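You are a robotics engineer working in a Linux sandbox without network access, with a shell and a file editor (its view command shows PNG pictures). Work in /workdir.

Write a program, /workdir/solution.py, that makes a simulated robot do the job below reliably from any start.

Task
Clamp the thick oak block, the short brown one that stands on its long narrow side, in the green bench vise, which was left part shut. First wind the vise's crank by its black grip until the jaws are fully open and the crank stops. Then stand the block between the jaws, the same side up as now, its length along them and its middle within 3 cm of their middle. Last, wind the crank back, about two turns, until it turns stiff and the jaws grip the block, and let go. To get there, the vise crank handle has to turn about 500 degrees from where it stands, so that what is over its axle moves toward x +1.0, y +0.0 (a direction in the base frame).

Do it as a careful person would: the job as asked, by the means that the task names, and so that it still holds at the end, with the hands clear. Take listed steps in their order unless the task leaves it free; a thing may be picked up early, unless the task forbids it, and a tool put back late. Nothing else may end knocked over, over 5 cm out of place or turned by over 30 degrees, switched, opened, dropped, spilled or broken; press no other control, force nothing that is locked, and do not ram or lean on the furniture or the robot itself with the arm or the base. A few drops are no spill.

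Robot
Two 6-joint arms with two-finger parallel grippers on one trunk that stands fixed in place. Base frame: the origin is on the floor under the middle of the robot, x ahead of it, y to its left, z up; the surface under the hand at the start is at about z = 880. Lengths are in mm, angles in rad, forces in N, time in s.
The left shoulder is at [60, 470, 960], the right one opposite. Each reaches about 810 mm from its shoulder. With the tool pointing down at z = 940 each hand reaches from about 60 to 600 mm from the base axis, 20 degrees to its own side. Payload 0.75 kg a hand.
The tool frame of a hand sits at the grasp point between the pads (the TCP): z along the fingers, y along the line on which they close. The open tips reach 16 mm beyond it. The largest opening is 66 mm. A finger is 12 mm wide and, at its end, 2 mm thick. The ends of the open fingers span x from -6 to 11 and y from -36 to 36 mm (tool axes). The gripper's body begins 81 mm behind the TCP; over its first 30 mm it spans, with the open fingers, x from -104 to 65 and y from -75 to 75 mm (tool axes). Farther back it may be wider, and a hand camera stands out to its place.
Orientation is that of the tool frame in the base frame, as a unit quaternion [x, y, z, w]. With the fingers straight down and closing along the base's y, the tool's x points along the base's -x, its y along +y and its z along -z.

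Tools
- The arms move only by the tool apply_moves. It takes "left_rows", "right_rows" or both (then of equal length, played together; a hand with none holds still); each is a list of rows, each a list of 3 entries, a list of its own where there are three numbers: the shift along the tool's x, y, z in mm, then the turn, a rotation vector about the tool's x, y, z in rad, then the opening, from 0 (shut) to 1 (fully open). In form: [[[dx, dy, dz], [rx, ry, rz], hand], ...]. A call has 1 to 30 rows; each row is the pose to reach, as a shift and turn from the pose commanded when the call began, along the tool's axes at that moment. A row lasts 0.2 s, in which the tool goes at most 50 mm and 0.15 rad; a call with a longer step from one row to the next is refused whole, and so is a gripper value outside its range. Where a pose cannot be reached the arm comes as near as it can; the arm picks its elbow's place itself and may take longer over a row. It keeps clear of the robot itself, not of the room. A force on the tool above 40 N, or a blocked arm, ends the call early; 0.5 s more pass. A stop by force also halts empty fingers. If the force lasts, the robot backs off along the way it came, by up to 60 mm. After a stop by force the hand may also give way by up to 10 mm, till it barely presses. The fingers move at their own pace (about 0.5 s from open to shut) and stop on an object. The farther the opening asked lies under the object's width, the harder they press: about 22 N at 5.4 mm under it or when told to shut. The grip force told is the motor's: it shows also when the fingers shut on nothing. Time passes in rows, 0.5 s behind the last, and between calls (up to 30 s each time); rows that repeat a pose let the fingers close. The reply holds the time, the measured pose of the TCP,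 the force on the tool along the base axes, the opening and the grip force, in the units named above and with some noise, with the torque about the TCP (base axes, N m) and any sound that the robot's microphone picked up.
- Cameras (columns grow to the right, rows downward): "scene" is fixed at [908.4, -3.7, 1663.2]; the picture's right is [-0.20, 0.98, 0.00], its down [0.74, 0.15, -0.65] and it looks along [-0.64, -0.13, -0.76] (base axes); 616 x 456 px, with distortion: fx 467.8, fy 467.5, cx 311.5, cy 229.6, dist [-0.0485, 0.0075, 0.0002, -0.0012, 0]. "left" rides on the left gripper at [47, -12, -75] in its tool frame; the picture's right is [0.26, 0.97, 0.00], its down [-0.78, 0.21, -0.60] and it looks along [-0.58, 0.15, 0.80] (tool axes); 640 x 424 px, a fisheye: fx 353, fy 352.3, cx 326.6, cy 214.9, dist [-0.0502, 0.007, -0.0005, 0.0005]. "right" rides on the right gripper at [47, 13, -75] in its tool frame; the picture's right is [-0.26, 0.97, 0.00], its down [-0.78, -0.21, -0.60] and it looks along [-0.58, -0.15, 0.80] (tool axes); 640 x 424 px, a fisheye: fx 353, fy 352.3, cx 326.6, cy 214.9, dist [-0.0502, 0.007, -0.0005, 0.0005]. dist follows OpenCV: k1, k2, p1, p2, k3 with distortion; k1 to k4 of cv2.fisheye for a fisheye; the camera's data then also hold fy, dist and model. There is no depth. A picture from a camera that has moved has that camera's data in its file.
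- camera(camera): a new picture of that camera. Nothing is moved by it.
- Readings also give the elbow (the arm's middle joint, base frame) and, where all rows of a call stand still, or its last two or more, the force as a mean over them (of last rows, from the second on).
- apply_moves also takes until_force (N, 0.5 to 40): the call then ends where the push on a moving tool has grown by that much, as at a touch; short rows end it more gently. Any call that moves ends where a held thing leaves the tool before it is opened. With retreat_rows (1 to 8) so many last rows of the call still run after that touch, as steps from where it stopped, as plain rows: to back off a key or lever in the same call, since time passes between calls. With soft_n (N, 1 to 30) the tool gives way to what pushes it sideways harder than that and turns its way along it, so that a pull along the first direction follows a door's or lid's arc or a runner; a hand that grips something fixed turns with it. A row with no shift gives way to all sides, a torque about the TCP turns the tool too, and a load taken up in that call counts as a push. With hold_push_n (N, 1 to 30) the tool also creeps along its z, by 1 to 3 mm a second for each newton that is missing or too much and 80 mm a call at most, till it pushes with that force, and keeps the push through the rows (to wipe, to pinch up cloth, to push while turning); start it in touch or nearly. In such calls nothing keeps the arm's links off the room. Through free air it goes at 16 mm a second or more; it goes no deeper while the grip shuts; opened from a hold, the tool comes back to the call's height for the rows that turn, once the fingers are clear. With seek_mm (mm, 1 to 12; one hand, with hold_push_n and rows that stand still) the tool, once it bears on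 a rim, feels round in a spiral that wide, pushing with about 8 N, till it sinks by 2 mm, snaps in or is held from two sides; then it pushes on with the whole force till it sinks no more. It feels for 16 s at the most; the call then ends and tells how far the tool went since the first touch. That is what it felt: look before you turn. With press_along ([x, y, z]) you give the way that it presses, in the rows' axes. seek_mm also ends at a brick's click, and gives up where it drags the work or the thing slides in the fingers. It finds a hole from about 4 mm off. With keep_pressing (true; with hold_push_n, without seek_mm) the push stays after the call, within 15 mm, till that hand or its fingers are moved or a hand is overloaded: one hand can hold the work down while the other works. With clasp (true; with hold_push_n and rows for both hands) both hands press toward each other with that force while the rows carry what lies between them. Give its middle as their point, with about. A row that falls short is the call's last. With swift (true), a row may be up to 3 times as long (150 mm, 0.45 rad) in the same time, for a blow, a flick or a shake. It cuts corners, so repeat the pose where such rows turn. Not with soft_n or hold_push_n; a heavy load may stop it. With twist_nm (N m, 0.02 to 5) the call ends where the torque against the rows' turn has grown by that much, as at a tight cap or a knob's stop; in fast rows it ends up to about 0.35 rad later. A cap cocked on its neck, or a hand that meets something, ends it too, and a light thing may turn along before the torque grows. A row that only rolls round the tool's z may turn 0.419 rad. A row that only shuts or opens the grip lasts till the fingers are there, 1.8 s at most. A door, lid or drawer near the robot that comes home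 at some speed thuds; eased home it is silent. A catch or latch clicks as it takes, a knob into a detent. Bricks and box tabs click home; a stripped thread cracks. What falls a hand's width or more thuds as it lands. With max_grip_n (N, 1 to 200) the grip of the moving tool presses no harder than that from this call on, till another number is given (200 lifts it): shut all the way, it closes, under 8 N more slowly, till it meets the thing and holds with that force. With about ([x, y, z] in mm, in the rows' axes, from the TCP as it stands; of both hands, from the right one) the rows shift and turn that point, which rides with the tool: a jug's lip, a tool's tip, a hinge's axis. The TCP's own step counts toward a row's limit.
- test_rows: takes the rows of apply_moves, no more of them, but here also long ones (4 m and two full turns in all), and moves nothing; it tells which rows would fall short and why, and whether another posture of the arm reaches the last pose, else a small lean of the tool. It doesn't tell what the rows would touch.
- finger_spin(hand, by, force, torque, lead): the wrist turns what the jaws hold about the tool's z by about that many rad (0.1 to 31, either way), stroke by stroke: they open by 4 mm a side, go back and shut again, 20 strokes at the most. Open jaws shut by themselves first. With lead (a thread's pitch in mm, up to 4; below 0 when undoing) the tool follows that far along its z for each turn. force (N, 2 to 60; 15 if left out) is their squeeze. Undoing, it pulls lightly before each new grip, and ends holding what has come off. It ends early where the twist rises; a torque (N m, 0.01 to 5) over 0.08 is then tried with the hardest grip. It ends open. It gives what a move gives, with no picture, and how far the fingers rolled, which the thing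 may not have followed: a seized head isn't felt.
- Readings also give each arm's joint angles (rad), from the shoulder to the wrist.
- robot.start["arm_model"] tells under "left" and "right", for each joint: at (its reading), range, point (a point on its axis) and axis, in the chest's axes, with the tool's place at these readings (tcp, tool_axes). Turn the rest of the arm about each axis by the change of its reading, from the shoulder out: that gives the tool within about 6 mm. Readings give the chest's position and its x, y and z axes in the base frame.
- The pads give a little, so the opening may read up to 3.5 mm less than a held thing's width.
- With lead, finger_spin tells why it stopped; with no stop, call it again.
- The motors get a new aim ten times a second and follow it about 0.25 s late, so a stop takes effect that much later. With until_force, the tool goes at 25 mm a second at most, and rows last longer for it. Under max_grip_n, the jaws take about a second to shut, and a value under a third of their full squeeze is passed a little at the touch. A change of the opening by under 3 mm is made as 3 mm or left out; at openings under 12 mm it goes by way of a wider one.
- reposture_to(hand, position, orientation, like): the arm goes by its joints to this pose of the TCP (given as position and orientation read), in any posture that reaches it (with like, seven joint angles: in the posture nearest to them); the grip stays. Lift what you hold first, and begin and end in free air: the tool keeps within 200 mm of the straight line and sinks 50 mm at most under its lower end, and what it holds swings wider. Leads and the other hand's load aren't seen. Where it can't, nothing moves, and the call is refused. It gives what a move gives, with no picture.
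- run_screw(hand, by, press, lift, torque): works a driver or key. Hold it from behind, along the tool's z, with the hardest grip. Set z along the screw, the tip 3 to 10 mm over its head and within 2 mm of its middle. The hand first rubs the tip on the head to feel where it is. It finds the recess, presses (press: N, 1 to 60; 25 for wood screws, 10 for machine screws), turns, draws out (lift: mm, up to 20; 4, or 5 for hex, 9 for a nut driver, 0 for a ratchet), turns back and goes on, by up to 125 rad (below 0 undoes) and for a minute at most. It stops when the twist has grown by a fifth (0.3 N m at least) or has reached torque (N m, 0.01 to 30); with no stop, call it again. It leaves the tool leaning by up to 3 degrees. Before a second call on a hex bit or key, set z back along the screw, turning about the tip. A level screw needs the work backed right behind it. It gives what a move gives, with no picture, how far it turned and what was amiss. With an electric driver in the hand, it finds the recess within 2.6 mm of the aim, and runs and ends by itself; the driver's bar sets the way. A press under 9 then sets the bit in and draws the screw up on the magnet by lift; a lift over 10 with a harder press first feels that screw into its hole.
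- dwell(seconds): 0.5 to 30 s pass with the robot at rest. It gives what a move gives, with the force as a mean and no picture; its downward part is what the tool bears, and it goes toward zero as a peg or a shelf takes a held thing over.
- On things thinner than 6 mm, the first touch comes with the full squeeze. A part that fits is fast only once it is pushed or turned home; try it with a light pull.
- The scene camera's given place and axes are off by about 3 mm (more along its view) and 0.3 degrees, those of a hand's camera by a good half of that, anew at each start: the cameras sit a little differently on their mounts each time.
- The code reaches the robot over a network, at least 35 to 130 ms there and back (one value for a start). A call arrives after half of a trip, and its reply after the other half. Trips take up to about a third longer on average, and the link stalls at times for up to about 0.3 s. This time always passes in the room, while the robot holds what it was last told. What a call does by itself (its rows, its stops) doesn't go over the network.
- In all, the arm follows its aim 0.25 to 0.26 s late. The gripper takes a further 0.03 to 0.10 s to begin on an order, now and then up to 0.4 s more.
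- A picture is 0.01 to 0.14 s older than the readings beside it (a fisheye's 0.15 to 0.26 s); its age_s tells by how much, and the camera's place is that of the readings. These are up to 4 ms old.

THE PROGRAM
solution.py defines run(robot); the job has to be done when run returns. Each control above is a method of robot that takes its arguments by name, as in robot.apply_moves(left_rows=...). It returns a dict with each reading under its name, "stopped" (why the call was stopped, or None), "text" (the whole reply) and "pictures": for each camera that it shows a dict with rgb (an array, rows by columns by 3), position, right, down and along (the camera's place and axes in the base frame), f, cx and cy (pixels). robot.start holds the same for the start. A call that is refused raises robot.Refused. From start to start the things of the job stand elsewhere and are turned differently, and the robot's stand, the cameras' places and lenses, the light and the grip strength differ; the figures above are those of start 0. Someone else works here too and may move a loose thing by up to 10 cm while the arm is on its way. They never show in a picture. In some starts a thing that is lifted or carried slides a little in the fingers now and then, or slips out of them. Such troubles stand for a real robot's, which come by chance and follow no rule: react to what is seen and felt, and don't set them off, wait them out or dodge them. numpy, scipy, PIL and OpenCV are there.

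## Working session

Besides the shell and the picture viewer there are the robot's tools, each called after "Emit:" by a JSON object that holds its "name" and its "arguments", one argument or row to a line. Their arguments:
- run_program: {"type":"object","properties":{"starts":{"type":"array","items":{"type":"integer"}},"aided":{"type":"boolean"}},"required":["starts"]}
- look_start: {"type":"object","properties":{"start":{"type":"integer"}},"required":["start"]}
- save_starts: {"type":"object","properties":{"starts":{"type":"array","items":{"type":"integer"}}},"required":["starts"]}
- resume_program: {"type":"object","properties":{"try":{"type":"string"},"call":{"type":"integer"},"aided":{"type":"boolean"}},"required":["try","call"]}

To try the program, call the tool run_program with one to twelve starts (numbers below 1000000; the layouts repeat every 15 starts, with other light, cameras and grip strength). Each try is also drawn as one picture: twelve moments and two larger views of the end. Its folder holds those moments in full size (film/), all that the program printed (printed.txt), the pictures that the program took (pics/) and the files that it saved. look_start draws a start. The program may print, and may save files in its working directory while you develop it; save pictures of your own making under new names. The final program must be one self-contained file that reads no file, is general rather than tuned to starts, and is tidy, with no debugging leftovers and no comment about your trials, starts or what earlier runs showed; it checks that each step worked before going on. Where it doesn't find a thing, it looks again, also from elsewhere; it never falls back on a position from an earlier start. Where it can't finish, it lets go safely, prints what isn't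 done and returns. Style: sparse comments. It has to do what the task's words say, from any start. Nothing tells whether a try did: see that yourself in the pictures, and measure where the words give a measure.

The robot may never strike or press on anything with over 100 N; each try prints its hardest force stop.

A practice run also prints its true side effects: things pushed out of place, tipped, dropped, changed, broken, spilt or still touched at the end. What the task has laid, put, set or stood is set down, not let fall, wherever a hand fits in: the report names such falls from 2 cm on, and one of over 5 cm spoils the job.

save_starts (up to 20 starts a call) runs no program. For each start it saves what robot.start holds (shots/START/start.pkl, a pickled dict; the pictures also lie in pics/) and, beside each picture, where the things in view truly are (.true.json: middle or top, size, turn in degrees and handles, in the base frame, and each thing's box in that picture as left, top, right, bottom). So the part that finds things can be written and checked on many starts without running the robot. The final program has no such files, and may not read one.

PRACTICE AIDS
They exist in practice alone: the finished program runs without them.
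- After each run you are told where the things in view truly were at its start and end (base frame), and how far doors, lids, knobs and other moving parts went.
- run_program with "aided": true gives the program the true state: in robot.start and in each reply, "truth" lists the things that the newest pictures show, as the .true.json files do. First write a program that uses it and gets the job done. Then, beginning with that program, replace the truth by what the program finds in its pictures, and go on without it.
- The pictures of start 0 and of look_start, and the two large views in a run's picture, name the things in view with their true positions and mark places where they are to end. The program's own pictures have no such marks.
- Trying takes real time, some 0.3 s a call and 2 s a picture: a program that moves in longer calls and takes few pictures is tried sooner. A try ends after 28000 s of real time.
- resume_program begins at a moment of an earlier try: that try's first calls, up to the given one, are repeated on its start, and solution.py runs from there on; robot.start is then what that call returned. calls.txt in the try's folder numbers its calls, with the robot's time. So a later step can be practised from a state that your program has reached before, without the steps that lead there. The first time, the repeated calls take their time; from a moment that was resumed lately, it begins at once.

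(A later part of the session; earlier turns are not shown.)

```bash
cd /workdir/dev; cat p2_view.py p3_find.py
```

```text
# ---------------------------------------------------------------- pictures

# Where the open fingers stand in the left hand's picture, as angles from its axis.
FINGERS = ([(-.295, -.3), (-.295, -.2), (-.6, .52), (-.65, .62), (-1, .62), (-1, -.23), (-.76, -.21)],
           [(.32, -.15), (.77, .15), (1, .15), (1, .62), (.35, .62), (.27, -.065)])
BINS = 16


def ramp(x, lo, hi):
    return np.clip((x - lo) / (hi - lo), 0, 1)


def sample(image, xy):
    flat = xy.reshape(len(xy), -1, 2).astype(np.float32)
    return cv2.remap(image, flat, None, cv2.INTER_LINEAR).reshape(xy.shape[:-1] + image.shape[2:])


class View:
    def __init__(self, picture, camera):
        self.camera, self.rgb = camera, picture["rgb"]
        axes = np.array([picture["right"], picture["down"], picture["along"]], float).T
        self.pose = Pose(picture["position"], Rotation.from_matrix(axes).as_matrix())
        self.f = np.array([picture["f"], picture.get("fy", picture["f"])])
        self.c = np.array([picture["cx"], picture["cy"]])
        self.dist = np.pad(np.array(picture.get("dist", []), float), (0, 5))
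        self.fisheye = picture.get("model") == "fisheye"

        image = cv2.GaussianBlur(self.rgb.astype(np.float32), (0, 0), 0.9)
        self.tone = 20 * np.sqrt(image + 12)
        r, g, b = np.moveaxis(np.log(cv2.GaussianBlur(image, (0, 0), 0.8) + 8), 2, 0)
        self.redness = r - g
        green = ramp(g - r, 0.04, 0.16) * ramp(g - b, -0.25, -0.12) * ramp(g - b, 0.45, 0.3)
        black = ramp(image.mean(2), 160, 70)
        wood = ramp(r - g, 0.03, 0.12) * ramp(r - b, 0.12, 0.3) * ramp(r, 3.3, 3.8)
        self.colour = np.dstack([np.ones_like(r), green, black, wood]).astype(np.float32)

        free = np.ones(r.shape, np.uint8)
        if camera != "scene":
            mirror = np.array([1 if camera == "left" else -1, 1])
            for finger in FINGERS:
                cv2.fillPoly(free, [(np.array(finger) * mirror * self.f + self.c).astype(np.int32)], 0)
            rows, cols = np.indices(r.shape)
            free[np.hypot((cols - self.c[0]) / self.f[0], (rows - self.c[1]) / self.f[1]) > 1.02] = 0
        self.free = cv2.erode(free, np.ones((7, 7)), borderValue=0).astype(np.float32)
        self.maps = {}

    def project(self, X):
        x, y, z = np.moveaxis(self.pose.inv()(X), -1, 0)
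        k = self.dist
        if self.fisheye:
            r = np.hypot(x, y) + 1e-9
            t = np.arctan2(r, z)
            s = t * (1 + t * t * (k[0] + t * t * (k[1] + t * t * k[2]))) / r
            return np.stack([x * s, y * s], -1) * self.f + self.c
        z = np.maximum(z, 1.0)
        a, b = x / z, y / z
        q = np.minimum(a * a + b * b, 2.0)
        s = 1 + q * (k[0] + q * (k[1] + q * k[4]))
        return np.stack([a * s + 2 * k[2] * a * b + k[3] * (q + 2 * a * a),
                         b * s + k[2] * (q + 2 * b * b) + 2 * k[3] * a * b], -1) * self.f + self.c

    def lookup(self, image, xy, *lead):
        col = np.clip(xy[..., 0] + 0.5, 0, image.shape[-1] - 1).astype(int)
        row = np.clip(xy[..., 1] + 0.5, 0, image.shape[-2] - 1).astype(int)
        return image[(*lead, row, col)]

    def normals(self, edge, pose):
        xy = self.project(pose(edge.P))
        t = unit(self.project(pose(edge.P + 0.2 * edge.T)) - xy)
        n = np.stack([-t[:, 1], t[:, 0]], -1)
        out = self.project(pose(edge.P + 0.2 * edge.N)) - xy
        return xy, n * np.where((n * out).sum(1) < 0, -1, 1)[:, None]

    @staticmethod
    def evidence(across, along, inside, outside, kind):
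        """How much a colour step looks like the edge of a thing of this kind."""
        step = across / (across + 5.0) * across ** 2 / (across ** 2 + 2 * along ** 2 + 1e-3)
        trust = np.choose(kind, [0.55, 1.0, 1.0, 1.0])
        return step * trust * inside * (1 - np.choose(kind, [0.0, 1.0, 0.4, 0.0]) * outside)

    def edge_maps(self, slack):
        """Edge evidence by kind and direction, spread by slack pixels."""
        if slack not in self.maps:
            gx, gy = (cv2.Sobel(self.tone, -1, *d) / 8 for d in ((1, 0), (0, 1)))
            xx, xy, yy = (cv2.blur((a * b).sum(2), (2, 2)) for a, b in ((gx, gx), (gx, gy), (gy, gy)))
            maps = np.zeros((4, BINS) + xx.shape, np.float32)
            disc = cv2.getStructuringElement(cv2.MORPH_ELLIPSE, (slack + 1, slack + 1))
            for k in range(BINS):
                c, s = float(np.cos(k * 2 * np.pi / BINS)), float(np.sin(k * 2 * np.pi / BINS))
                across = np.maximum(c * c * xx + 2 * c * s * xy + s * s * yy, 0)
                across, along = np.sqrt(across), np.sqrt(np.maximum(xx + yy - across, 0))
                inside, outside = (np.roll(self.colour, (round(d * s), round(d * c)), (0, 1)) for d in (3, -3))
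                for kind in range(4):
                    e = self.evidence(across, along, inside[..., kind], outside[..., kind], kind)
                    e = cv2.GaussianBlur(cv2.dilate(e.astype(np.float32), disc), (0, 0), slack / 2)
                    maps[kind, k] = (e - 0.18) * self.free
            self.maps[slack] = maps
        return self.maps[slack]

    def rough(self, edge, pose, points, slack):
        """Scores of many placings (rows of points) of one outline."""
        n = self.normals(edge, pose)[1]
        bins = np.round(np.arctan2(n[:, 1], n[:, 0]) * BINS / (2 * np.pi)).astype(int) % BINS
        return self.lookup(self.edge_maps(slack), self.project(points), edge.kind, bins).sum(-1)

    def profiles(self, xy, n, kind, span):
        """Edge peaks along each normal: their offsets and their evidence."""
        s = np.arange(-span - 3, span + 4.0)
        line = xy[:, None] + s[:, None] * n[:, None]
        t = np.stack([-n[:, 1], n[:, 0]], -1)[:, None] * 1.5
        left, mid, right = (sample(self.tone, line + d * t) for d in (-1, 0, 1))
        mean = (left + mid + right) / 3
        g = norm(mean[:, 2:] - mean[:, :-2]) / 2
        before, across, after = g[:, 1:-3], g[:, 2:-2], g[:, 3:-1]
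        along = norm(right - left)[:, 3:-3] / 3
        colour = sample(self.colour, line)[np.arange(len(xy)), :, kind]
        e = self.evidence(across, along, colour[:, :-6], colour[:, 6:], kind[:, None])
        e *= (across >= before) & (across > after) & (sample(self.free, line)[:, 3:-3] > 0.9)
        fine = 0.5 * (before - after) / np.minimum(before - 2 * across + after, -1e-6)
        return s[3:-3] + np.clip(fine, -0.5, 0.5), e


# ---------------------------------------------------------------- fitting shapes to pictures

Fit = namedtuple("Fit", "pose angle score match count spread")


def freedoms(pose, shift=(0, 0, 0), tilt=(0, 0, 0), about=None, crank=0.0):
    """Standard deviations (mm, degrees; base axes) as columns of turn, shift and crank angle."""
    arm = np.zeros(3) if about is None else pose.p - about
    cols = [np.r_[0, 0, 0, EYE[i] * s, 0] for i, s in enumerate(shift) if s]
    cols += [np.r_[EYE[i], np.cross(EYE[i], arm), 0] * rad(s) for i, s in enumerate(tilt) if s]
    cols += [np.r_[np.zeros(6), rad(crank)]] if crank else []
    return np.array(cols).T


def varied(pose, angle, step):
    return Pose(pose.p + step[3:6], rot(step[:3]) @ pose.R), angle + step[6]


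def crank_rates(edge):
    swing = np.cross([-1.0, 0, 0], edge.P - UP * AXLE_Z) * (edge.link == 2)[:, None]
    return swing - np.outer(edge.link > 0, EYE[0]) * LEAD


def refine(view, shape, pose0, angle0, S, x, blockers=(), widths=(7, 4, 2.5, 1.5, 1.0)):
    """Draws a shape's outline onto the picture's edges, holding it to its prior (pose0, angle0, S)."""
    x, info = x.copy(), np.eye(len(x))
    for width in widths:
        pose, angle = varied(pose0, angle0, S @ x)
        edge = outline(shape(angle), pose, view, blockers)
        xy, n = view.normals(edge, pose)
        seen = view.lookup(view.free, xy) > 0
        if seen.sum() < 12:
            return Fit(pose, angle, -1.0, 0.0, 0, S)
        edge, xy, n = Outline(*(a[seen] for a in edge)), xy[seen], n[seen]
        offsets, e = view.profiles(xy, n, edge.kind, int(3 * width + 2))
        X = pose(edge.P)
        G = np.stack([((view.project(X + 0.1 * d) - xy) * n).sum(1) * 10 for d in EYE], 1)
        J = np.column_stack([np.cross(X - pose.p, G), G, (crank_rates(edge) @ pose.R.T * G).sum(1)]) @ S
        dx = np.zeros_like(x)
        for _ in range(5):
            w = e ** 2 * np.exp(-0.5 * ((offsets - (J @ dx)[:, None]) / width) ** 2)
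            total = w.sum(1)
            aim = (w * offsets).sum(1) / (total + 1e-9)
            weight = total / (total + 0.08) * 0.3 / width ** 2
            info = np.eye(len(x)) + J.T @ (J * weight[:, None])
            dx = np.linalg.solve(info, J.T @ (weight * aim) - x)
        x += dx
    match = (e * np.exp(-0.5 * ((offsets - (J @ dx)[:, None]) / 1.3) ** 2)).max(1)
    spread = S @ np.linalg.cholesky(np.linalg.inv(info))
    return Fit(*varied(pose0, angle0, S @ x), (match - 0.12).sum() - 0.5 * x @ x, match.mean(), len(match), spread)


def search(view, shape, pose, angle, S, blockers=(), draws=4000, keep=5):
    """Best fit of a shape near a guess: random placings are scored, the best ones refined."""
    edge = outline(shape(angle), pose, view, blockers, spacing=9.0)
    if len(edge.P) < 6:
        return Fit(pose, angle, -1.0, 0.0, 0, S)
    rng = np.random.default_rng(0)
    rates = crank_rates(edge)

    def scores(xs, slack):
        steps = xs @ S.T
        local = edge.P + steps[:, 6, None, None] * rates
        turns = Rotation.from_rotvec(steps[:, :3]).as_matrix() @ pose.R
        points = local @ turns.transpose(0, 2, 1) + (pose.p + steps[:, 3:6])[:, None]
        return view.rough(edge, pose, points, slack) - 0.25 * (xs * xs).sum(1)

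    slack = 4 if view.camera == "scene" else 8
    xs = rng.normal(size=(draws, S.shape[1]))
    xs = xs[np.argsort(-scores(xs, slack))[:24]]
    for scale in (0.35, 0.2, 0.12):
        tries = xs[:, None] + scale * rng.normal(size=(len(xs), 50, len(xs[0]))) * (np.arange(50) > 0)[:, None]
        got = scores(tries.reshape(-1, len(xs[0])), slack).reshape(len(xs), 50)
        xs, best = tries[np.arange(len(xs)), got.argmax(1)], got.max(1)
    starts, marks = [np.zeros(S.shape[1])], []
    for x in xs[np.argsort(-best)]:
        mark = view.project(varied(pose, angle, S @ x)[0](edge.P))
        if len(marks) < keep and all(norm(mark - m).mean() > slack for m in marks):
            marks.append(mark)
            starts.append(x)
    return max((refine(view, shape, pose, angle, S, x, blockers) for x in starts), key=lambda fit: fit.score)


def support(view, parts, pose, blockers=(), part=None):
    """Mean edge evidence along a placed shape's outline, or along that of one part."""
    edge = outline(parts, pose, view, blockers)
    xy, n = view.normals(edge, pose)
    use = (view.lookup(view.free, xy) > 0) & (part is None or edge.part == part % len(parts))
    if use.sum() < 5:
        return 0.0
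    offsets, e = view.profiles(xy[use], n[use], edge.kind[use], 5)
    return (e * np.exp(-0.5 * (offsets / 2.0) ** 2)).max(1).mean()


def best_places(view, shape, angle, centre, offsets, yaws, blockers):
    """For each yaw, the best of the given offsets of an upright shape."""
    places = []
    for yaw in yaws:
        pose = upright(*centre(yaw), yaw)
        edge = outline(shape(angle), pose, view, spacing=7.0)
        edge = Outline(*(a[edge.link < 2] for a in edge))
        got = view.rough(edge, pose, pose(edge.P) + offsets[:, None], 4 if view.camera == "scene" else 8)
        places.append((got.max(), pose.shifted(offsets[got.argmax()])))
    return places


def grid(xs, ys, z=0.0):
    return np.array([(x, y, z) for x in xs for y in ys], float)


def spaced(places, count, apart, turn=0.3):
    kept = []
    for _, pose in sorted(places, key=lambda place: -place[0]):
        if all(pose.gap(other)[0] > apart or pose.gap(other)[1] > turn for other in kept):
            kept.append(pose)
            if len(kept) == count:
                break
    return kept


def loose(view, pose, shift, yaw, crank=0.0):
    """Freedoms of an upright thing on the bench, with the camera's own error added."""
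    own = freedoms(pose, (shift, shift, 0), (0, 0, yaw), crank=crank)
    error = (2.5, 0.3) if view.camera == "scene" else (6.0, 3.0)
    return merged(own, freedoms(pose, [error[0]] * 3, [error[1]] * 3, view.pose.p))


def merged(*sets):
    axes, sizes, _ = np.linalg.svd(np.hstack(sets), full_matrices=False)
    return (axes * sizes)[:, sizes > 1e-7]


def find_vise(view, angle, blockers):
    """The vise anywhere in a picture."""
    spots = grid(range(100, 1000, 20), range(-900, 900, 20), BENCH + 60)
    body = spots[:, None] + grid(range(-60, 61, 20), range(-60, 61, 20))
    green = view.lookup(view.colour[..., GREEN] * view.free, view.project(body)).mean(1)
    offsets = grid(range(-54, 55, 6), range(-54, 55, 6))
    places = []
    for spot in spaced([(g, Pose(p)) for g, p in zip(green, spots) if g > 0.12], 3, 130):
        def centre(yaw):
            return spot.p + [55 * np.cos(yaw), 55 * np.sin(yaw), -60]
        places += best_places(view, vise_shape, angle, centre, offsets, rad(np.arange(0, 360, 9)), blockers)
    fits = [search(view, vise_shape, pose, angle, loose(view, pose, 8, 5), blockers, 500, 2)
            for pose in spaced(places, 5, 25)]
    return max(fits, key=lambda fit: fit.score, default=None)


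def oakiness(view, pose, blockers):
    """Share of the block's face that is wood-coloured, and how much redder it is than its surround."""
    lo, hi = view.project(pose(BLOCK_CORNERS)).min(0), view.project(pose(BLOCK_CORNERS)).max(0)
    mask = np.zeros(view.free.shape, np.uint8)
    hull = cv2.convexHull(np.clip(view.project(pose(BLOCK_CORNERS)), -3000, 3000).astype(np.int32))
    cv2.fillConvexPoly(mask, hull, 1)
    width = int(np.clip(norm(hi - lo) / 5, 9, 41))
    wood = (view.colour[..., OAK] > 0.5) & (view.free > 0)
    inner = (cv2.erode(mask, np.ones((3, 3))) > 0) & (view.free > 0)
    ring = (cv2.dilate(mask, np.ones((width, width))) > cv2.dilate(mask, np.ones((5, 5)))) & wood
    if not (inner & wood).any():
        return 0.0, 0.0
    around = np.median(view.redness[ring]) if ring.sum() > 20 else 0.0
    return wood[inner].mean(), np.mean(view.redness[inner & wood]) - around


BLOCK_CORNERS = np.array([(x, y, z) for x in (-1, 1) for y in (-1, 1) for z in (-1, 1)]) * BLOCK / 2


def find_block(view, vise, blockers, near=None):
    """Fits of the block standing anywhere on the bench, the best first."""
    z = BENCH + BLOCK[2] / 2
    tiles = grid(range(200, 950, 90), range(-810, 811, 90), z)
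    offsets = grid(range(-45, 45, 5), range(-45, 45, 5))
    wood = view.lookup(view.colour[..., OAK] * view.free, view.project(tiles[:, None] + offsets)).mean(1)
    wanted = (wood > 0.15) & (vise.inv()(tiles)[:, 0] < 140)
    if near is not None:
        wanted &= norm(tiles - near) < 220
    places = []
    for tile in tiles[wanted]:
        places += best_places(view, block_shape, 0.0, lambda _: tile, offsets, rad(np.arange(0, 180, 10)), blockers)
    fits = [search(view, block_shape, pose, 0.0, loose(view, pose, 6, 5), blockers, 300, 1)
            for pose in spaced(places, 30, 20)]
    return sorted(fits, key=lambda fit: -fit.score)




def is_block(view, fit, blockers):
    return fit.count > 30 and fit.match > 0.25 and oakiness(view, fit.pose, blockers)[0] > 0.7
```

```bash
cd /workdir/dev; cat p4_arm.py
```

```text
# ---------------------------------------------------------------- arms

class Unfinished(Exception):
    pass


ORIGIN = Pose([0, 0, 0])
TRUNK = [slab(-245, 180, 605, 700, 835, 0, OTHER),
         Rod(np.array([-205.0, 0, 835]), np.array([-205.0, 0, 1600]), 40, OTHER)], ORIGIN
HAND_BODY = [slab(-104, -25, 30, -135, -81, 0, OTHER), slab(-30, 30, 75, -135, -65, 0, OTHER),
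             slab(25, 68, 35, -95, -62, 0, OTHER), slab(-24, 24, 50, -65, -25, 0, OTHER),
             slab(-12, 14, 34, -25, 16, 0, OTHER)]
HAND_POINTS = np.vstack([grid((-6, 11), (-36, 36), 16), grid((-25, 22), (-55, 55), -40), grid((-60,), (-30, 30), -135)]
                        + [grid((-28, 28), (-75, 0, 75), z) for z in (-65, -100)]
                        + [grid((65,), (-35, 0, 35), z) for z in (-62, -95)]
                        + [grid((-104,), (-30, 0, 30), z) for z in (-85, -120)]
                        + [grid((-35, 35), (-35, 35), z) for z in (-160, -215)])


def distance(points, things):
    """Least distance of the points from a list of (shape, pose)."""
    least = np.inf
    for shape, pose in things:
        local = pose.inv()(points)
        for part in shape:
            if isinstance(part, Box):
                over = np.maximum(part.lo - local, local - part.hi)
                d = norm(np.maximum(over, 0)) + np.minimum(over.max(1), 0)
            else:
                span = part.b - part.a
                share = np.clip((local - part.a) @ span / (span @ span), 0, 1)
                d = norm(local - part.a - np.outer(share, span)) - part.r
            least = min(least, d.min())
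    return least


def swing(a, b, axis):
    return np.arctan2(np.cross(a, b) @ axis, a @ b - (a @ axis) * (b @ axis))


def wrap(angle):
    return (angle + np.pi) % (2 * np.pi) - np.pi


def leaning(tilt):
    """Tool axes with the fingers down and leaning toward +x."""
    return rot([0, np.pi - rad(tilt), 0])


def line(start, goal, step):
    turn = rotvec(start.R.T @ goal.R)
    n = max(1, int(np.ceil(max(norm(goal.p - start.p) / step, norm(turn) / 0.13))))
    return [Pose(start.p + (goal.p - start.p) * i / n, start.R @ rot(turn * i / n)) for i in range(1, n + 1)]


def joined(stops, step):
    return [pose for a, b in zip(stops, stops[1:]) for pose in line(a, b, step)]


class Arm:
    JOINTS = [0, 1, 3, 4, 5, 6]

    def __init__(self, robot, side):
        self.robot, self.side = robot, side
        model = robot.start["arm_model"][side]
        chest = Pose(robot.start["chest position"], np.array(robot.start["chest axes"]).T)
        self.limits = np.array(model["range"])[self.JOINTS]
        self.points = chest(np.array(model["point"])[self.JOINTS])
        self.axes = unit(np.array(model["axis"])[self.JOINTS] @ chest.R.T)
        self.tool = chest * Pose(model["tcp"], Rotation.from_matrix(np.array(model["tool_axes"]).T).as_matrix())
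        self.tool, self.points, self.axes = self.chain(-np.array(model["at"])[self.JOINTS])
        self.shoulder = self.points[1]
        self.read(robot.start)
        self.aim, self.opening = self.pose, 1.0
        self.mount = self.pose.inv() * View(robot.start["pictures"][side], side).pose

    def chain(self, q):
        frame, points, axes = ORIGIN, [], []
        for point, axis, angle in zip(self.points, self.axes, q):
            points.append(frame(point))
            axes.append(frame.R @ axis)
            turn = rot(axis * angle)
            frame = frame * Pose(point - turn @ point, turn)
        return frame * self.tool, np.array(points), np.array(axes)

    def solve(self, pose, bend=1):
        """Joint angles for a pose, elbow up and the wrist bent to the given side; None out of reach."""
        a, (_, shoulder, elbow, _, wrist, _) = self.axes, self.points
        turn = pose.R @ self.tool.R.T
        target = pose.p + turn @ (wrist - self.tool.p) - shoulder
        upper, lower = elbow - shoulder, wrist - elbow
        cosine = (target @ target - upper @ upper - lower @ lower) / (2 * norm(upper) * norm(lower))
        if abs(cosine) >= 1:
            return None
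        q0 = swing(np.cross(a[1], UP), target, a[0])
        q2 = np.arccos(cosine) - swing(upper, lower, a[2])
        q1 = swing(upper + rot(a[2] * q2) @ lower, rot(-a[0] * q0) @ target, a[1])
        rest = (rot(a[0] * q0) @ rot(a[1] * q1) @ rot(a[2] * q2)).T @ turn
        q4 = bend * np.arccos(np.clip(a[3] @ rest @ a[5] * np.sign(a[3] @ a[5]), -1, 1))
        q3 = swing(rot(a[4] * q4) @ a[5], rest @ a[5], a[3])
        q5 = swing(a[4], (rot(a[3] * q3) @ rot(a[4] * q4)).T @ rest @ a[4], a[5])
        return np.array([q0, q1, q2, q3, q4, q5])

    def ease(self, q):
        """Margin (rad) of a posture from joint limits, a straight elbow and a straight wrist."""
        if q is None:
            return -1.0
        return min((q - self.limits[:, 0]).min(), (self.limits[:, 1] - q).min(), 0.6 * (q[2] - 0.2), abs(q[4]) - 0.2)

    def ease_along(self, poses, bend=1):
        postures = [self.solve(pose, bend) for pose in poses]
        least = min(map(self.ease, postures))
        return least if least < 0 or np.abs(np.diff(postures, axis=0)).max(initial=0) < 0.7 else -1.0

    def room(self, q, things):
        """Distance of the hand and forearm from the things and from the robot itself."""
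        pose, points, _ = self.chain(q)
        forearm = points[2] + np.outer([0, 0.25, 0.5, 0.75], points[4] - points[2])
        hand = pose(HAND_POINTS)
        return min(distance(np.vstack([hand, forearm - 35 * UP, forearm + 35 * UP]), [TRUNK, *things]),
                   distance(hand, [(self.links(q)[:2], ORIGIN)]))

    def links(self, q):
        pose, points, _ = self.chain(q)
        ends = [self.shoulder - 130 * UP, self.shoulder, points[2], points[4], pose([0, 0, -120])]
        return [Rod(a, b, r, OTHER) for a, b, r in zip(ends, ends[1:], (55, 45, 40, 40))]

    def solids(self, q=None):
        q = self.q if q is None else q
        return [(self.links(q), ORIGIN), (HAND_BODY, self.chain(q)[0])]

    def read(self, reply):
        name = self.side + "_"
        self.pose = Pose(reply[name + "position"], Rotation.from_quat(reply[name + "orientation"]).as_matrix())
        self.q = np.array(reply[name + "joint angles"])[self.JOINTS]
        self.force = np.array(reply.get(name + "mean force", reply[name + "ft_force"]))
        self.width = reply[name + "width"]

    def play(self, poses, opening=None):
        """Runs through the poses, one a row. Returns why it stopped early, or None."""
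        if opening is not None:
            self.opening = opening
        for i in range(0, len(poses), 30):
            part, back = poses[i:i + 30], self.aim.inv()
            rows = [[(back * pose).p.tolist(), rotvec((back * pose).R).tolist(), self.opening] for pose in part]
            reply = self.robot.apply_moves(**{self.side + "_rows": rows})
            self.read(reply)
            self.aim = self.pose if reply["stopped"] else part[-1]
            DBG_REPLY(self, reply)  # DBG
            if reply["stopped"]:
                return reply["stopped"]
        return None

    def through(self, goals, step=30.0, opening=None, hold=1):
        return self.play(joined([self.aim, *goals], step) + [goals[-1]] * hold, opening)

    def aim_for(self, goal):
        """The command that makes up for the present difference between command and reading."""
        return Pose(self.aim.p + goal.p - self.pose.p, goal.R @ self.pose.R.T @ self.aim.R)

    def settle(self, goal, within=2.0, tries=5):
        """Nudges the command until the soft joints read the goal."""
        for _ in range(tries):
            off, turn = self.pose.gap(goal)
            aim = self.aim_for(goal)
            if (off < within and turn < 0.008 * within) or aim.gap(goal)[0] > 60:
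                break
            stopped = self.through([aim], 15.0)
            if stopped:
                return stopped
        return None

    def reach(self, goal, step=25.0, within=2.0):
        return self.through([goal], step) or self.settle(goal, within)

    def fingers(self, opening):
        return self.play([self.aim] * 4, opening)

    def route(self, end, things):
        """Postures from here to the given one that keep clear of the things; None if none are found."""
        def legs(stops):
            path = []
            for a, b in zip(stops, stops[1:]):
                n = int(np.ceil(np.abs(b - a).max() / 0.025)) + 1
                path += [a + (b - a) * i / n for i in range(1, n + 1)]
            return path

        def clear(path):
            return all(self.room(q, things) > min(35.0, ends[0] + 60 * norm(q - start), ends[1] + 60 * norm(q - end))
                       for q in path[::3])

        def lifted(q, height):
            q = self.solve(self.chain(q)[0].shifted(height * UP), np.sign(q[4]))
            return [q] if height and self.ease(q) > 0 else []

        start, rng = self.q, np.random.default_rng(0)
        ends = self.room(start, things) - 8, self.room(end, things) - 8
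        options = [[]] + [lifted(start, a) + lifted(end, b)
                          for h in (60, 120, 200) for a, b in ((h, 0), (0, h), (h, h))]
        middle = (start + end) / 2 + [0, -0.3, -0.2, 0, 0, 0]
        options += [[middle + rng.normal(size=6) * (0.1 + i / 250)] for i in range(150)]
        for stops in options:
            if all(self.ease(q) > 0 for q in stops) and clear(legs([start, *stops, end])):
                return legs([start, *stops, end])
        return None

    def follow(self, postures):
        poses, marks = [self.chain(q)[0] for q in postures], [self.aim]
        for pose, after in zip(poses, poses[1:]):
            if marks[-1].gap(after)[0] > 40 or marks[-1].gap(after)[1] > 0.125:
                marks.append(pose)
        return self.through(marks[1:] + poses[-1:], 45.0)

    def reposture(self, q):
        pose = self.chain(q)[0]
        try:
            reply = self.robot.reposture_to(hand=self.side, position=pose.p.tolist(), like=np.insert(q, 2, 0).tolist(),
                                            orientation=Rotation.from_matrix(pose.R).as_quat().tolist())
        except self.robot.Refused as refusal:
            return str(refusal)
        self.read(reply)
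        self.aim = self.pose if reply["stopped"] else pose
        LOG("reposture", q, self.q, reply["stopped"], "")  # DBG
        return reply["stopped"]

    def travel(self, end, things):
        """Goes to a posture through free air, by the joints where the wrist is straight. True on arrival."""
        path = None if end is None else self.route(end, things)
        if path is None:
            LOG(self.side, "NO ROUTE")  # DBG
            return False
        for straight, part in groupby(path, key=lambda q: abs(q[4]) < 0.2):
            part = list(part)
            if self.reposture(part[-1]) if straight else self.follow(part):
                return False
        if np.abs(self.q - end).max() > 0.3: LOG(self.side, "NOT THERE", self.q, end)  # DBG
        return np.abs(self.q - end).max() < 0.3
```

```bash
cd /workdir/dev; cat p5_crank.py
```

```text
# ---------------------------------------------------------------- the crank

STEP = rad(15)
TILTS = (40, 50, 60, 70, 80)
ROLLS = np.arange(-8, 9) * STEP
BENCH_SHAPE = [slab(-1500, 95, 1500, -45, 0, 0, OTHER)]


def on_grip(angle, tilt, roll, back=0.0):
    """The tool on the crank's grip, in the vise's frame; the pads lie along the grip."""
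    axes = rot([roll, 0, 0]) @ rot(UP * np.pi) @ leaning(tilt)
    return Pose(crank_point(angle, GRIP_X + back) + 3 * axes[:, 2] * [0, 1, 1], axes)


class Crank:
    """Winds in strokes: the grip is fixed to its bar, so the hand rolls with it and then takes hold anew."""

    def __init__(self, job):
        self.job, self.seen, self.stance = job, job.vise, None
        self.arm = min(job.arms, key=lambda arm: norm(arm.shoulder - job.vise([400, 0, 0])))
        self.surveys = {bend: self.survey(bend) for bend in (1, -1)}
        worst = {bend: min(max(self.strokes(bend, a * STEP, way), default=[-9])[0] for a in range(24) for way in (1, -1))
                 for bend in self.surveys}
        self.bend = 1 if worst[1] > worst[-1] - 0.3 else -1
        LOG("crank arm", self.arm.side, worst)  # DBG

    def survey(self, bend):
        """Ease and posture of holding the grip, by tilt, crank angle and roll."""
        arm, vise = self.arm, self.job.vise
        ease = np.full((len(TILTS), 24, len(ROLLS)), -1.0)
        postures = np.zeros(ease.shape + (6,))
        for t, a, r in np.ndindex(ease.shape):
            pose = on_grip(a * STEP, TILTS[t], ROLLS[r])
            q = arm.solve(vise * pose, bend)
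            if arm.ease(q) > 0:
                room = min(arm.room(q, [(BENCH_SHAPE, vise)]) - 10,
                           distance(pose(HAND_POINTS[4:]), [(vise_shape(a * STEP)[-4:-1], ORIGIN)]) - 8)
                ease[t, a, r], postures[t, a, r] = min(arm.ease(q), room / 50), q
        return ease, postures

    def strokes(self, bend, angle, way, wanted=8 * STEP):
        """Yields the merit, stance (tilt and first roll) and length of each stroke that can follow."""
        ease, postures = self.surveys[bend]
        first = int(np.round(angle / STEP))
        for t, r in np.ndindex(len(TILTS), len(ROLLS)):
            last = t, first % 24, r
            least = ease[last]
            for n in range(1, min(8, r if way > 0 else len(ROLLS) - 1 - r) + 1):
                here = t, (first + way * n) % 24, r - way * n
                least = min(least, ease[here])
                if least < 0.06 or np.abs(postures[here] - postures[last]).max() > 0.7:
                    break
                last, length = here, n * STEP + way * (first * STEP - angle)
                merit = 2 * min(length / wanted, 1) + 4 * min(least, 0.3) - abs(TILTS[t] - 55) / 150 - abs(ROLLS[r]) / 50
                yield merit, (TILTS[t], ROLLS[r] + first * STEP - angle), length

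    def plan(self, way, wanted, avoid, firm):
        """The best next stroke, unlike the stances to avoid. For a firm push a pad stands square to it."""
        options = []
        for merit, (tilt, roll), length in self.strokes(self.bend, self.job.angle, way, wanted):
            merit -= sum(abs(tilt - t) < 15 and abs(roll - r) < 1.5 * STEP for t, r in avoid)
            options.append((merit - 1.5 * firm * np.sin(roll + self.job.angle) ** 2, (tilt, roll), length))
        if not options:
            raise Unfinished("the hand cannot follow the crank further")
        return max(options)[1:]

    def sight(self, anywhere=False):
        """Finds the crank in the hand's own picture, which also takes up the arm's error."""
        job, view = self.job, self.job.look(self.arm.side)
        guesses = [[(self.seen, 0.0)], [(job.vise, 0.0)]]
        guesses += [[(job.vise, wrap(k * np.pi / 6)) for k in range(1, 12)]] if anywhere else []
        fits = []
        for group in guesses:
            for pose, turn in group:
                S = merged(freedoms(pose, [7] * 3, [3] * 3, self.arm.pose.p), freedoms(pose, crank=8))
                fits.append(search(view, vise_shape, pose, job.angle + turn, S, [(BENCH_SHAPE, pose)]))
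            fit = max(fits, key=lambda fit: fit.score)
            grip = support(view, vise_shape(fit.angle), fit.pose, part=-1)
            DBG_SIGHT(job, self.arm, view, fit, grip)  # DBG
            if fit.match > 0.26 and fit.count > 60 and grip > 0.26:
                self.seen, job.angle = fit.pose, fit.angle
                return True
        return False

    def place(self, back, stance=None):
        return self.seen * on_grip(self.job.angle, *(stance or self.stance), back)

    def passable(self, *stops):
        path = [stops[0], *joined(stops, 15.0)]
        return (self.arm.ease_along(path, self.bend) > 0.02
                and min(self.arm.room(self.arm.solve(pose, self.bend), []) for pose in path) > 7)

    def standoff(self, stance, most):
        """The farthest easy pose, up to a distance, from which the hand can go straight to the grip."""
        near = self.place(22, stance)
        axis, finger = self.seen.R[:, 0], -near.R[:, 2]
        options = [near.shifted(share * most * unit(way)) for share in (1, 0.75, 0.5, 0.3)
                   for way in (axis + finger, finger, finger + UP, UP + axis / 2)]
        return next((pose for pose in options if self.passable(near, pose)
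                     and self.arm.room(self.arm.solve(pose, self.bend), []) > 18), options[-1])

    def leave(self):
        if self.stance is not None:
            self.arm.through([self.place(22), self.standoff(self.stance, 90)], opening=1.0)
            self.stance = None

    def approach(self, stance):
        """Brings the open hand round the grip's free end and makes sure of where the grip is."""
        job, arm, before = self.job, self.arm, self.job.angle
        if self.stance is not None and self.passable(self.place(22), self.place(22, stance)):
            stopped = arm.through([self.place(22), self.place(22, stance)], 20.0)
        else:
            self.leave()
            there = arm.travel(arm.solve(self.standoff(stance, 90), self.bend), job.obstacles(arm))
            if not there or not self.sight(anywhere=True) or abs(job.angle - before) > STEP:
                return False
            stopped = arm.reach(self.place(22, stance), within=6)
        self.stance = stance
        return not stopped and self.sight()

    def take(self, stance):
        if self.approach(stance) and not self.arm.reach(self.place(0), 12.0, 2.5):
            LOG("  take", np.degrees(self.job.angle), stance[0], np.degrees(stance[1]), "off", self.arm.pose.p - self.place(0).p, self.arm.q)  # DBG
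            self.arm.fingers(0.0)
            if 13 < self.arm.width < 25:
                return True
            self.arm.fingers(1.0)
        self.leave()
        return False

    def bearing(self):
        _, y, z = self.seen.inv()(self.arm.pose.p)
        return np.arctan2(y, z - AXLE_Z)

    def stroke(self, way, length, firm):
        """Turns the held crank and lets go. A firm stroke feels its way; True if the crank then stands."""
        job, arm = self.job, self.arm
        first, held, zero = job.angle, self.seen.inv() * arm.pose, self.bearing()

        def turned(by):
            turn = rot([-way * by, 0, 0])
            return self.seen * Pose(UP * AXLE_Z - turn @ UP * AXLE_Z - [way * by * LEAD, 0, 0], turn) * held

        def ahead(by):
            return unit(turned(by + 0.01).p - turned(by).p)

        sent, done, lags, stands = 0.0, 0.0, [], False
        while (done if firm else sent) < length and not stands:
            start, sent = sent, sent + rad(3) if firm else min(sent + rad(40), length)
            if firm:
                near = min(sent, done + rad(6))
                poses = line(arm.aim, turned(near).shifted(ahead(done) * CRANK_R * (sent - near)), 10.0)
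            else:
                poses = [turned(by) for by in np.linspace(start, sent, int((sent - start) / 0.08) + 2)[1:]]
            stopped = arm.play(poses + poses[-1:])
            done += wrap(way * (self.bearing() - zero) - done)
            lags.append(np.degrees(sent - done))
            push = -arm.force @ ahead(done)
            LOG("    sent %.0f done %.1f lead %.1f" % tuple(np.degrees([first + way * sent, first + way * done, sent - done])), "push %.0f" % push, arm.force, arm.width, arm.pose.p - arm.aim.p, DBG_TRUE("vise crank handle", "now"))  # DBG
            stiff = firm and (push > 30 or (len(lags) > 5 and lags[-1] > min(lags[3:]) + 8 and push > 20))
            stands = bool(stopped) or stiff or lags[-1] > 28
            if arm.width < 12:
                break
        job.angle = first + way * done
        self.stance = self.stance[0], self.stance[1] - way * done
        arm.through([turned(done)], 10.0, hold=0)
        arm.fingers(1.0)
        return stands

    def wind(self, way, due, beyond):
        """Winds until the crank stands against the hand, as it should near the angle due."""
        job, avoid = self.job, []
        for _ in range(40):
            left = way * (due - job.angle)
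            if left < -beyond or len(avoid) > 5:
                break
            firm = left < rad(45)
            stance, length = self.plan(way, max(left, 0) + rad(40) if firm else min(left - rad(20), 8 * STEP), avoid, firm)
            if not self.take(stance):
                avoid.append(stance)
            elif not self.stroke(way, length if firm else min(length, left - rad(20)), firm):
                avoid = []
            elif firm and self.sight() and way * (due - job.angle) < rad(10):
                return True
            else:
                avoid.append(stance)
        return False
```

```bash
cd /workdir/dev; cat p6_block.py p8_job.py dbg.py
```

```text
# ---------------------------------------------------------------- the block

BLOCK_POINTS = np.vstack([grid(np.linspace(-70, 70, 8), (-19, 19), z) for z in (-42.5, -14, 14, 42.5)])
SEAT_Z = SLIDE_Z + BLOCK[2] / 2
OVER_JAWS = JAW_Z - SLIDE_Z
HOVER = OVER_JAWS + 25
SAG = 18 * UP
Carry = namedtuple("Carry", "arm grip turn lean share")


def on_block(turn, tilt):
    """The tool on the block, shallow enough for the fingertips to stay above the jaws."""
    return upright(0, 0, 0, turn) * Pose(UP * (BLOCK[2] / 2 - 7), leaning(tilt))


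def in_vise(turn, lean=0.0, above=0.0):
    """The block over its seat. Higher up it may lean toward the arm, which gains reach."""
    foot = Pose(UP * (SLIDE_Z + above), rot([0, rad(lean) * ramp(above, 25, OVER_JAWS + 10), 0]))
    return foot * upright(0, 0, BLOCK[2] / 2, turn)


def way_over(block, hover, share):
    """The block's stops from the bench to over the vise; it rises over the given share of the way."""
    via = hover.p + (1 - share) * (block.p - hover.p) * [1, 1, 0]
    back = rot((1 - share) * wrap(block.yaw - hover.yaw) * UP)
    return [block, block.shifted(25 * UP), Pose(via, back @ hover.R), hover]


class Handler:
    """Takes the block to the vise with one hand, while the other hand's camera watches it go in."""

    def __init__(self, job):
        self.job = job
        self.vise = [(vise_shape(job.angle), job.vise)]
        self.arm = self.grip = None

    def plan(self, block):
        """The easiest hold and way over for a block that stands there; None if there is none."""
        job, holds = self.job, []
        for arm, side, tilt, turn, lean in product(job.arms, (0, np.pi), range(-60, 71, 5), (np.pi / 2, -np.pi / 2),
                                                   (0, 5, -5, 10, -10)):
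            grip, hover = on_block(side, tilt), job.vise * in_vise(turn, lean, HOVER)
            ends = [pose * grip for pose in (block, hover.shifted(SAG), job.vise * in_vise(turn))]
            ease = min(arm.ease(arm.solve(pose)) for pose in ends)
            if ease > 0.02:
                room = min(arm.room(arm.solve(ends[0]), [*self.vise, (BENCH_SHAPE, job.vise)]),
                           distance(ends[2](HAND_POINTS[4:]), self.vise) + 5)
                cost = abs(tilt) / 500 + 0.1 * (tilt < 0) + abs(lean) / 200 + block.gap(hover)[1] / 10
                if room > 10:
                    holds.append((min(room, 30) / 150 - cost, ease, Carry(arm, grip, turn, lean, 0), ends))
        options = []
        for merit, _, carry, ends in sorted(holds, key=lambda hold: -hold[0] - min(hold[1], 0.3))[:25]:
            for share in (0, 0.2, 0.4, 0.6):
                path = joined(way_over(block, job.vise * in_vise(carry.turn, carry.lean, HOVER), share), 30.0)
                ease = carry.arm.ease_along([ends[0], *(pose.shifted(SAG) * carry.grip for pose in path), ends[2]])
                gaps = [distance(pose(np.vstack([BLOCK_POINTS, carry.grip(HAND_POINTS)])), self.vise) for pose in path]
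                if ease > 0.02 and min(gaps) > min(20, gaps[0] - 3):
                    options.append((merit + min(ease, 0.3) - share / 50, carry._replace(share=share)))
                    DBG_OPT(options[-1][0], carry.arm.side, np.degrees(np.arccos(-carry.grip.R[2, 2])), carry.turn, carry.lean, share, ease, min(gaps))  # DBG
        DBG_OPT()  # DBG
        return max(options, key=lambda option: option[0])[1] if options else None

    def sight(self, camera, block, shift):
        """The standing block in a new picture, near a guess; None if it is not there."""
        view = self.job.look(camera)
        fit = search(view, block_shape, block, 0.0, loose(view, block, shift, shift / 2), self.job.blockers(camera))
        DBG_BLOCK(self.job, view, fit)  # DBG
        return fit.pose if is_block(view, fit, self.job.blockers(camera)) else None

    def viewpoint(self, arm, block, grip):
        """A posture from which the hand's camera has all of the block in view."""
        job, hold = self.job, block * grip
        options = []
        for far, turn in product((230, 200, 270), (0, -15, 15, -30, 30, 45)):
            axes = hold.R @ rot([0, rad(turn), 0])
            ray = axes @ arm.mount.R @ unit(np.array([0, -0.25, 1]))
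            q = arm.solve(Pose(block.p - far * ray - axes @ arm.mount.p, axes))
            if arm.ease(q) > 0.05:
                options.append((min(arm.room(q, job.obstacles(arm)), 45) - abs(turn) / 5 - abs(far - 230) / 10, tuple(q)))
        return np.array(max(options)[1]) if options else None

    def pick(self, block):
        """Looks at the block from near by, takes it and returns the plan; None if that did not work."""
        job, carry = self.job, self.plan(block)
        if carry is None:
            return None
        arm = carry.arm
        job.park(other=arm)
        if not arm.travel(self.viewpoint(arm, block, carry.grip), job.obstacles(arm)):
            return None
        seen = self.sight(arm.side, block, 14)
        if seen is None:
            return None
        above = Pose([0, 0, 45]) * carry.grip
        if not arm.travel(arm.solve(seen * above), job.obstacles(arm, clutter=False) + [(block_shape(), seen)]):
            return None
        for height, within in ((45, 5), (28, 2.5)):
            if seen is None or arm.reach(seen * Pose([0, 0, height]) * carry.grip, 15.0, within):
                break
            seen = self.sight(arm.side, seen, 4)
        else:
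            if seen is not None and not arm.reach(seen * carry.grip, 10.0):
                LOG("grasp off", arm.pose.p - (seen * carry.grip).p, seen.p, arm.q)  # DBG
                arm.fingers(0.0)
                LOG("width", arm.width)  # DBG
                if abs(arm.width - BLOCK[1]) < 5:
                    self.arm, self.grip, self.block = arm, seen.inv() * arm.pose, seen
                    return carry
        arm.fingers(1.0)
        arm.through([arm.aim.shifted(50 * UP)])
        return None

    def holding(self):
        return abs(self.arm.width - BLOCK[1]) < 6

    def held(self):
        return self.arm.pose * self.grip.inv()

    def post(self, watcher, carry):
        """A posture from which the other hand's camera looks along the jaws."""
        job, options = self.job, []
        target = job.vise([0, 0, JAW_Z + 5])
        poses = [job.vise * in_vise(carry.turn, carry.lean, above) * carry.grip for above in (0, HOVER)]
        worker = [solid for pose in poses for solid in carry.arm.solids(carry.arm.solve(pose))]
        things = job.obstacles() + worker
        for bearing, rise, far, roll in product(range(0, 360, 15), (15, 30), (270, 330), range(-180, 180, 30)):
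            ray = -job.vise.R @ rot(UP * rad(bearing)) @ rot([0, -rad(rise), 0]) @ EYE[0]
            right = unit(np.cross(ray, UP))
            axes = np.column_stack([right, np.cross(ray, right), ray]) @ rot(UP * rad(roll)) @ rot([-0.15, 0, 0])
            eye = Pose(target - far * ray, axes)
            q = watcher.solve(eye * watcher.mount.inv())
            if watcher.ease(q) > 0.15:
                rays = unit(job.vise(in_vise(np.pi / 2, 0, 30)(BLOCK_CORNERS)) - eye.p)
                hidden = np.mean([cast(shape, at.inv()(eye.p), rays @ at.R).min(0) < far - 90 for shape, at in worker])
                askew = abs(abs(np.cos(rad(bearing))) - 0.4)
                merit = -askew - 4 * hidden - far / 600 - np.abs(q - watcher.q).sum() / 20
                options.append((merit, tuple(q)))
        for _, q in sorted(options, reverse=True):
            if watcher.room(np.array(q), things) > 60:
                return np.array(q)
        return None

    def measure(self, cameras, shift, tilt):
        """Measures the block against the vise in the same pictures, and corrects the hold by it."""
        job, block, measured = self.job, self.held(), False
        S = freedoms(block, [shift] * 3, [tilt] * 3, self.arm.pose.p)
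        for camera in cameras:
            view, blockers = job.look(camera), job.blockers(camera)
            if job.align(view, [(block_shape(), block)]):
                fit = search(view, block_shape, block, 0.0, S, blockers)
                DBG_HELD(job, view, fit, block)  # DBG
                if fit.match > 0.25 and fit.count > 25:
                    block, S, measured = fit.pose, fit.spread, True
        self.grip = block.inv() * self.arm.pose
        return measured

    def move(self, goal, within=2.0):
        """Brings the held block to a pose, keeping the command's lead over the soft joints."""
        arm, tool = self.arm, goal * self.grip
        return not (arm.through([arm.aim_for(tool)], 12.0) or arm.settle(tool, within)) and self.holding()

    def place(self, carry, cameras):
        """Carries the block over and stands it between the jaws. False if that did not work."""
        job, arm = self.job, self.arm

        def at(above):
            return job.vise * in_vise(carry.turn, carry.lean, above)

        for stop in way_over(self.block, at(HOVER), carry.share)[1:]:
            ok = self.move(stop, 5)
            LOG("carry", self.held().p - stop.p, arm.aim.p - arm.pose.p, arm.width, DBG_TRUE("oak corner block", "centre"))  # DBG
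            if not ok:
                return False
        doubt = 10, 4
        for above in (HOVER, OVER_JAWS + 7):
            for _ in range(5):
                if not self.measure(cameras, *doubt):
                    return False
                doubt = 5, 3
                off = (self.held()(BLOCK_CORNERS) - at(above)(BLOCK_CORNERS)) @ job.vise.R
                LOG("over", above, np.abs(off).max(0))  # DBG
                if (np.abs(off) < [3, 7, 6]).all():
                    break
                if not self.move(at(above), 1.5):
                    return False
        for above in np.linspace(OVER_JAWS - 5, 4, 5):
            ok = self.move(at(above), 2.5)
            LOG("down", above, self.held().p - at(above).p, arm.aim.p - arm.pose.p, arm.force, DBG_TRUE("oak corner block", "centre"))  # DBG
            if not ok or self.held().p[2] > at(above + 8).p[2]:
                return False
        for _ in range(8):
            before = arm.pose.p[2]
            if arm.through([arm.aim.shifted(-5 * UP)]):
                break
            LOG("seat", self.held().p - at(0).p, arm.aim.p - arm.pose.p, arm.force, DBG_TRUE("oak corner block", "centre"))  # DBG
            if before - arm.pose.p[2] < 1 and arm.pose.p[2] - arm.aim.p[2] > 4:
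                break
        self.measure(cameras, 4, 2)
        LOG("seated", self.held().p - at(0).p)  # DBG
        return self.holding() and norm(self.held().p - at(0).p) < 12

    def let_go(self):
        arm = self.arm
        arm.fingers(0.8)
        arm.through([arm.aim.shifted(45 * UP)], 12.0)
        arm.fingers(1.0)


# ---------------------------------------------------------------- the job

CLUTTER = [slab(-1500, 70, 1500, 0, 90, 0, OTHER)]


class Job:
    def __init__(self, robot):
        self.robot = robot
        self.arms = [Arm(robot, "left"), Arm(robot, "right")]
        self.angle = rad(500)
        self.vise = None

    def look(self, camera):
        reply = self.robot.camera(camera=camera)
        DBG_KEEP(self, reply, camera)  # DBG
        return View(reply["pictures"][camera], camera)

    def blockers(self, camera, vise=True):
        solids = [solid for arm in self.arms if arm.side != camera for solid in arm.solids()]
        return solids + ([(vise_shape(self.angle), self.vise)] if vise else [])

    def obstacles(self, arm=None, clutter=True):
        others = [solid for other in self.arms if arm not in (None, other) for solid in other.solids()]
        return [(BENCH_SHAPE + CLUTTER * clutter + vise_shape(self.angle), self.vise)] + others

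    def align(self, view, hiding=()):
        """Corrects a camera's place so that it shows the vise where it is taken to be."""
        shift, tilt = (2.0, 0.2) if view.camera == "scene" else (8.0, 2.5)
        S = merged(freedoms(self.vise, [shift] * 3, [tilt] * 3, view.pose.p), freedoms(self.vise, [3] * 3, crank=4))
        blockers = [*self.blockers(view.camera, vise=False), *hiding, (BENCH_SHAPE, self.vise)]
        fit = search(view, vise_shape, self.vise, self.angle, S, blockers)
        DBG_ALIGN(self, view, fit, blockers)  # DBG
        if fit.match < 0.22 or fit.count < 40:
            return False
        view.pose = self.vise * fit.pose.inv() * view.pose
        return True

    def park(self, other=None):
        for arm in self.arms:
            q = arm.solve(Pose(arm.shoulder + [220, 0, 220], leaning(0)))
            if arm is not other and np.abs(arm.q - q).max() > 0.15:
                arm.travel(q, self.obstacles(arm))

    def run(self):
        view = View(self.robot.start["pictures"]["scene"], "scene")
        fit = find_vise(view, self.angle, self.blockers("scene", vise=False))
        self.vise = upright(*fit.pose.p[:2], BENCH, fit.pose.yaw)
        crank = Crank(self)
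        self.park(other=crank.arm)
        LOG("open", crank.wind(-1, 0.0, rad(100)), np.degrees(self.angle))
        crank.leave()
        self.park()
        handler = Handler(self)
        view = self.look("scene")
        fits = find_block(view, self.vise, self.blockers("scene"))
        DBG_CANDS(self, view, fits)  # DBG
        block = DBG_BEST(fits)
        carry = handler.pick(upright(*block.p[:2], BENCH + BLOCK[2] / 2, block.yaw))
        if carry is None:
            raise Unfinished("no pick")
        watcher = next(arm for arm in self.arms if arm is not carry.arm)
        LOG("post", watcher.travel(handler.post(watcher, carry), self.obstacles(watcher)), watcher.pose.p)
        if not handler.place(carry, [watcher.side, "scene"]):
            raise Unfinished("no place")
        handler.let_go()
        self.look(watcher.side)
        self.park()
        LOG("shut", crank.wind(1, rad(720), rad(300)), np.degrees(self.angle))
        crank.leave()
        self.park()


def run(robot):
    try:
        Job(robot).run()
    except Unfinished as trouble:
        print("Not done:", trouble)
import pickle, os
np.set_printoptions(precision=1,suppress=True,linewidth=200)
def LOG(*a): print(*[round(float(x),2) if isinstance(x,(float,np.floating)) else x for x in a])
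_N=[0]; TRUTH={}
def DBG_KEEP(job,reply,camera):
    _N[0]+=1; TRUTH.clear(); TRUTH.update({t['name']:t for t in reply.get('truth',[])})
    arms={a.side:(a.pose.p,a.pose.R,a.q,a.width) for a in job.arms}
    pickle.dump(dict(reply=reply,arms=arms,angle=job.angle,vise=None if job.vise is None else (job.vise.p,job.vise.R)),open('k%03d_%s.pkl'%(_N[0],camera),'wb'))
def DBG_DRAW(view,items,tag=''):
    im=np.ascontiguousarray(view.rgb[...,::-1])
    for parts,pose,*bl in items:
        e=outline(parts,pose,view,bl[0] if bl else ()); xy=view.project(pose(e.P))
        for p,kd in zip(xy,e.kind):
            if np.abs(p).max()<2000: cv2.circle(im,tuple(p.round().astype(int)),1,[(255,255,0),(0,0,255),(0,255,255),(255,0,0)][kd],-1)
    cv2.imwrite('o%03d_%s%s.jpg'%(_N[0],view.camera,tag),im)
def DBG_SIGHT(job,arm,view,fit,grip):
    g=crank_point(fit.angle); h=TRUTH.get('vise crank handle')
    LOG('  sight',_N[0],'m %.2f n %d grip %.2f'%(fit.match,fit.count,grip),'ang %.1f (was %.1f)'%(np.degrees(fit.angle),np.degrees(job.angle)),'true',h and h['now'],'err',fit.pose(g)-job.vise(g),np.degrees(rotvec(fit.pose.R@job.vise.R.T)))
    DBG_DRAW(view,[(vise_shape(fit.angle),fit.pose,[(BENCH_SHAPE,fit.pose)])])
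def RESUME(robot,start):
    s=pickle.load(open('/workdir/shots/%d/start.pkl'%start,'rb'))
    if 'arm_model' in robot.start and 'pictures' in robot.start and len(robot.start['pictures'])==3 and robot.start['clock']<0.5: return Job(robot)
    now=robot.apply_moves(left_rows=[[[0,0,0],[0,0,0],1.0]]) if 'left_position' not in robot.start else robot.start
    keep=robot.start
    robot.start=s
    job=Job(robot)
    for a in job.arms: a.read(now); a.aim=a.pose; a.opening=1.0 if a.width>60 else 0.0
    return job
_REC=[]
def DBG_REPLY(arm,reply):
    _REC.append(dict(side=arm.side,aim=(arm.aim.p,arm.aim.R),qa=arm.solve(arm.aim,np.sign(arm.q[4])),q=arm.q,pose=(arm.pose.p,arm.pose.R),f=arm.force,t=reply[arm.side+'_torque'],stopped=reply['stopped'],w=arm.width,clock=reply['clock']))
    pickle.dump(_REC,open('rec.pkl','wb'))
    TRUTH.update({t['name']:t for t in reply.get('truth',[])})
    if reply['stopped'] or 'short' in reply['text']: LOG(arm.side,'REPLY',[l[:220] for l in reply['text'].split('\n') if ('short' in l or 'stop' in l) and not l.startswith('stops so')])
    for l in reply['text'].split('\n'):
        if 'sound' in l or 'heard' in l: LOG('SOUND',l[:200])
def DBG_TRUE(name,key): return TRUTH.get(name,{}).get(key)
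_O=[]
def DBG_OPT(*a):
    if a: _O.append(a); return
    for o in sorted(_O,reverse=True)[:1]: LOG('plan merit,side,tilt,turn,lean,share,ease,gap',*o)
    _O.clear()
def DBG_BLOCK(job,view,fit):
    bl=job.blockers(view.camera)
    LOG('  block',_N[0],view.camera,'s %.1f m %.2f n %d'%(fit.score,fit.match,fit.count),'oak %.2f %.2f'%oakiness(view,fit.pose,bl),fit.pose.p,np.degrees(rotvec(fit.pose.R)),'true',DBG_TRUE('oak corner block','centre'),DBG_TRUE('oak corner block','yaw'))
    DBG_DRAW(view,[(block_shape(),fit.pose,bl)])
def DBG_ALIGN(job,view,fit,bl):
    LOG('  align',_N[0],view.camera,'m %.2f n %d ang %.0f'%(fit.match,fit.count,np.degrees(fit.angle)),fit.pose.p-job.vise.p,np.degrees(rotvec(fit.pose.R@job.vise.R.T)))
    DBG_DRAW(view,[(vise_shape(fit.angle),fit.pose,bl)])
def TRUE_VISE():
    h=TRUTH.get('vise crank handle')
    if h is None: return None
    u=unit(-np.array(h['axis'],float)); o=np.array(h['pivot'])-(90-LEAD*rad(h['now']))*u
    return upright(o[0],o[1],880,np.arctan2(u[1],u[0]))
def DBG_HELD(job,view,fit,before):
    rel=job.vise.inv()*fit.pose; V=TRUE_VISE(); c=DBG_TRUE('oak corner block','centre')
    r=rel.R@rot(-UP*np.sign(rel.yaw)*np.pi/2)
    LOG('  held',_N[0],view.camera,'m %.2f n %d'%(fit.match,fit.count),'rel',rel.p,np.degrees(rotvec(r)),'true',V and c and V.inv()(c),DBG_TRUE('oak corner block','yaw'),'sd',norm(job.vise.R.T@fit.spread[3:6]),np.degrees(norm(job.vise.R.T@fit.spread[:3])),'moved',fit.pose.p-before.p)
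    DBG_DRAW(view,[(vise_shape(job.angle),job.vise,[(block_shape(),fit.pose)]+job.blockers(view.camera,False)),(block_shape(),fit.pose,job.blockers(view.camera))])
def DBG_CANDS(job,view,fits):
    for f in fits[:4]: LOG('  cand s %.1f m %.2f n %d'%(f.score,f.match,f.count),f.pose.p,np.degrees(f.pose.yaw),'oak %.2f %.2f'%oakiness(view,f.pose,()))
    DBG_DRAW(view,[(block_shape(),f.pose) for f in fits[:1]])
def DBG_BEST(fits):
    c=DBG_TRUE('oak corner block','centre')
    return next(f for f in fits if c is None or norm(f.pose.p-c)<25).pose
```

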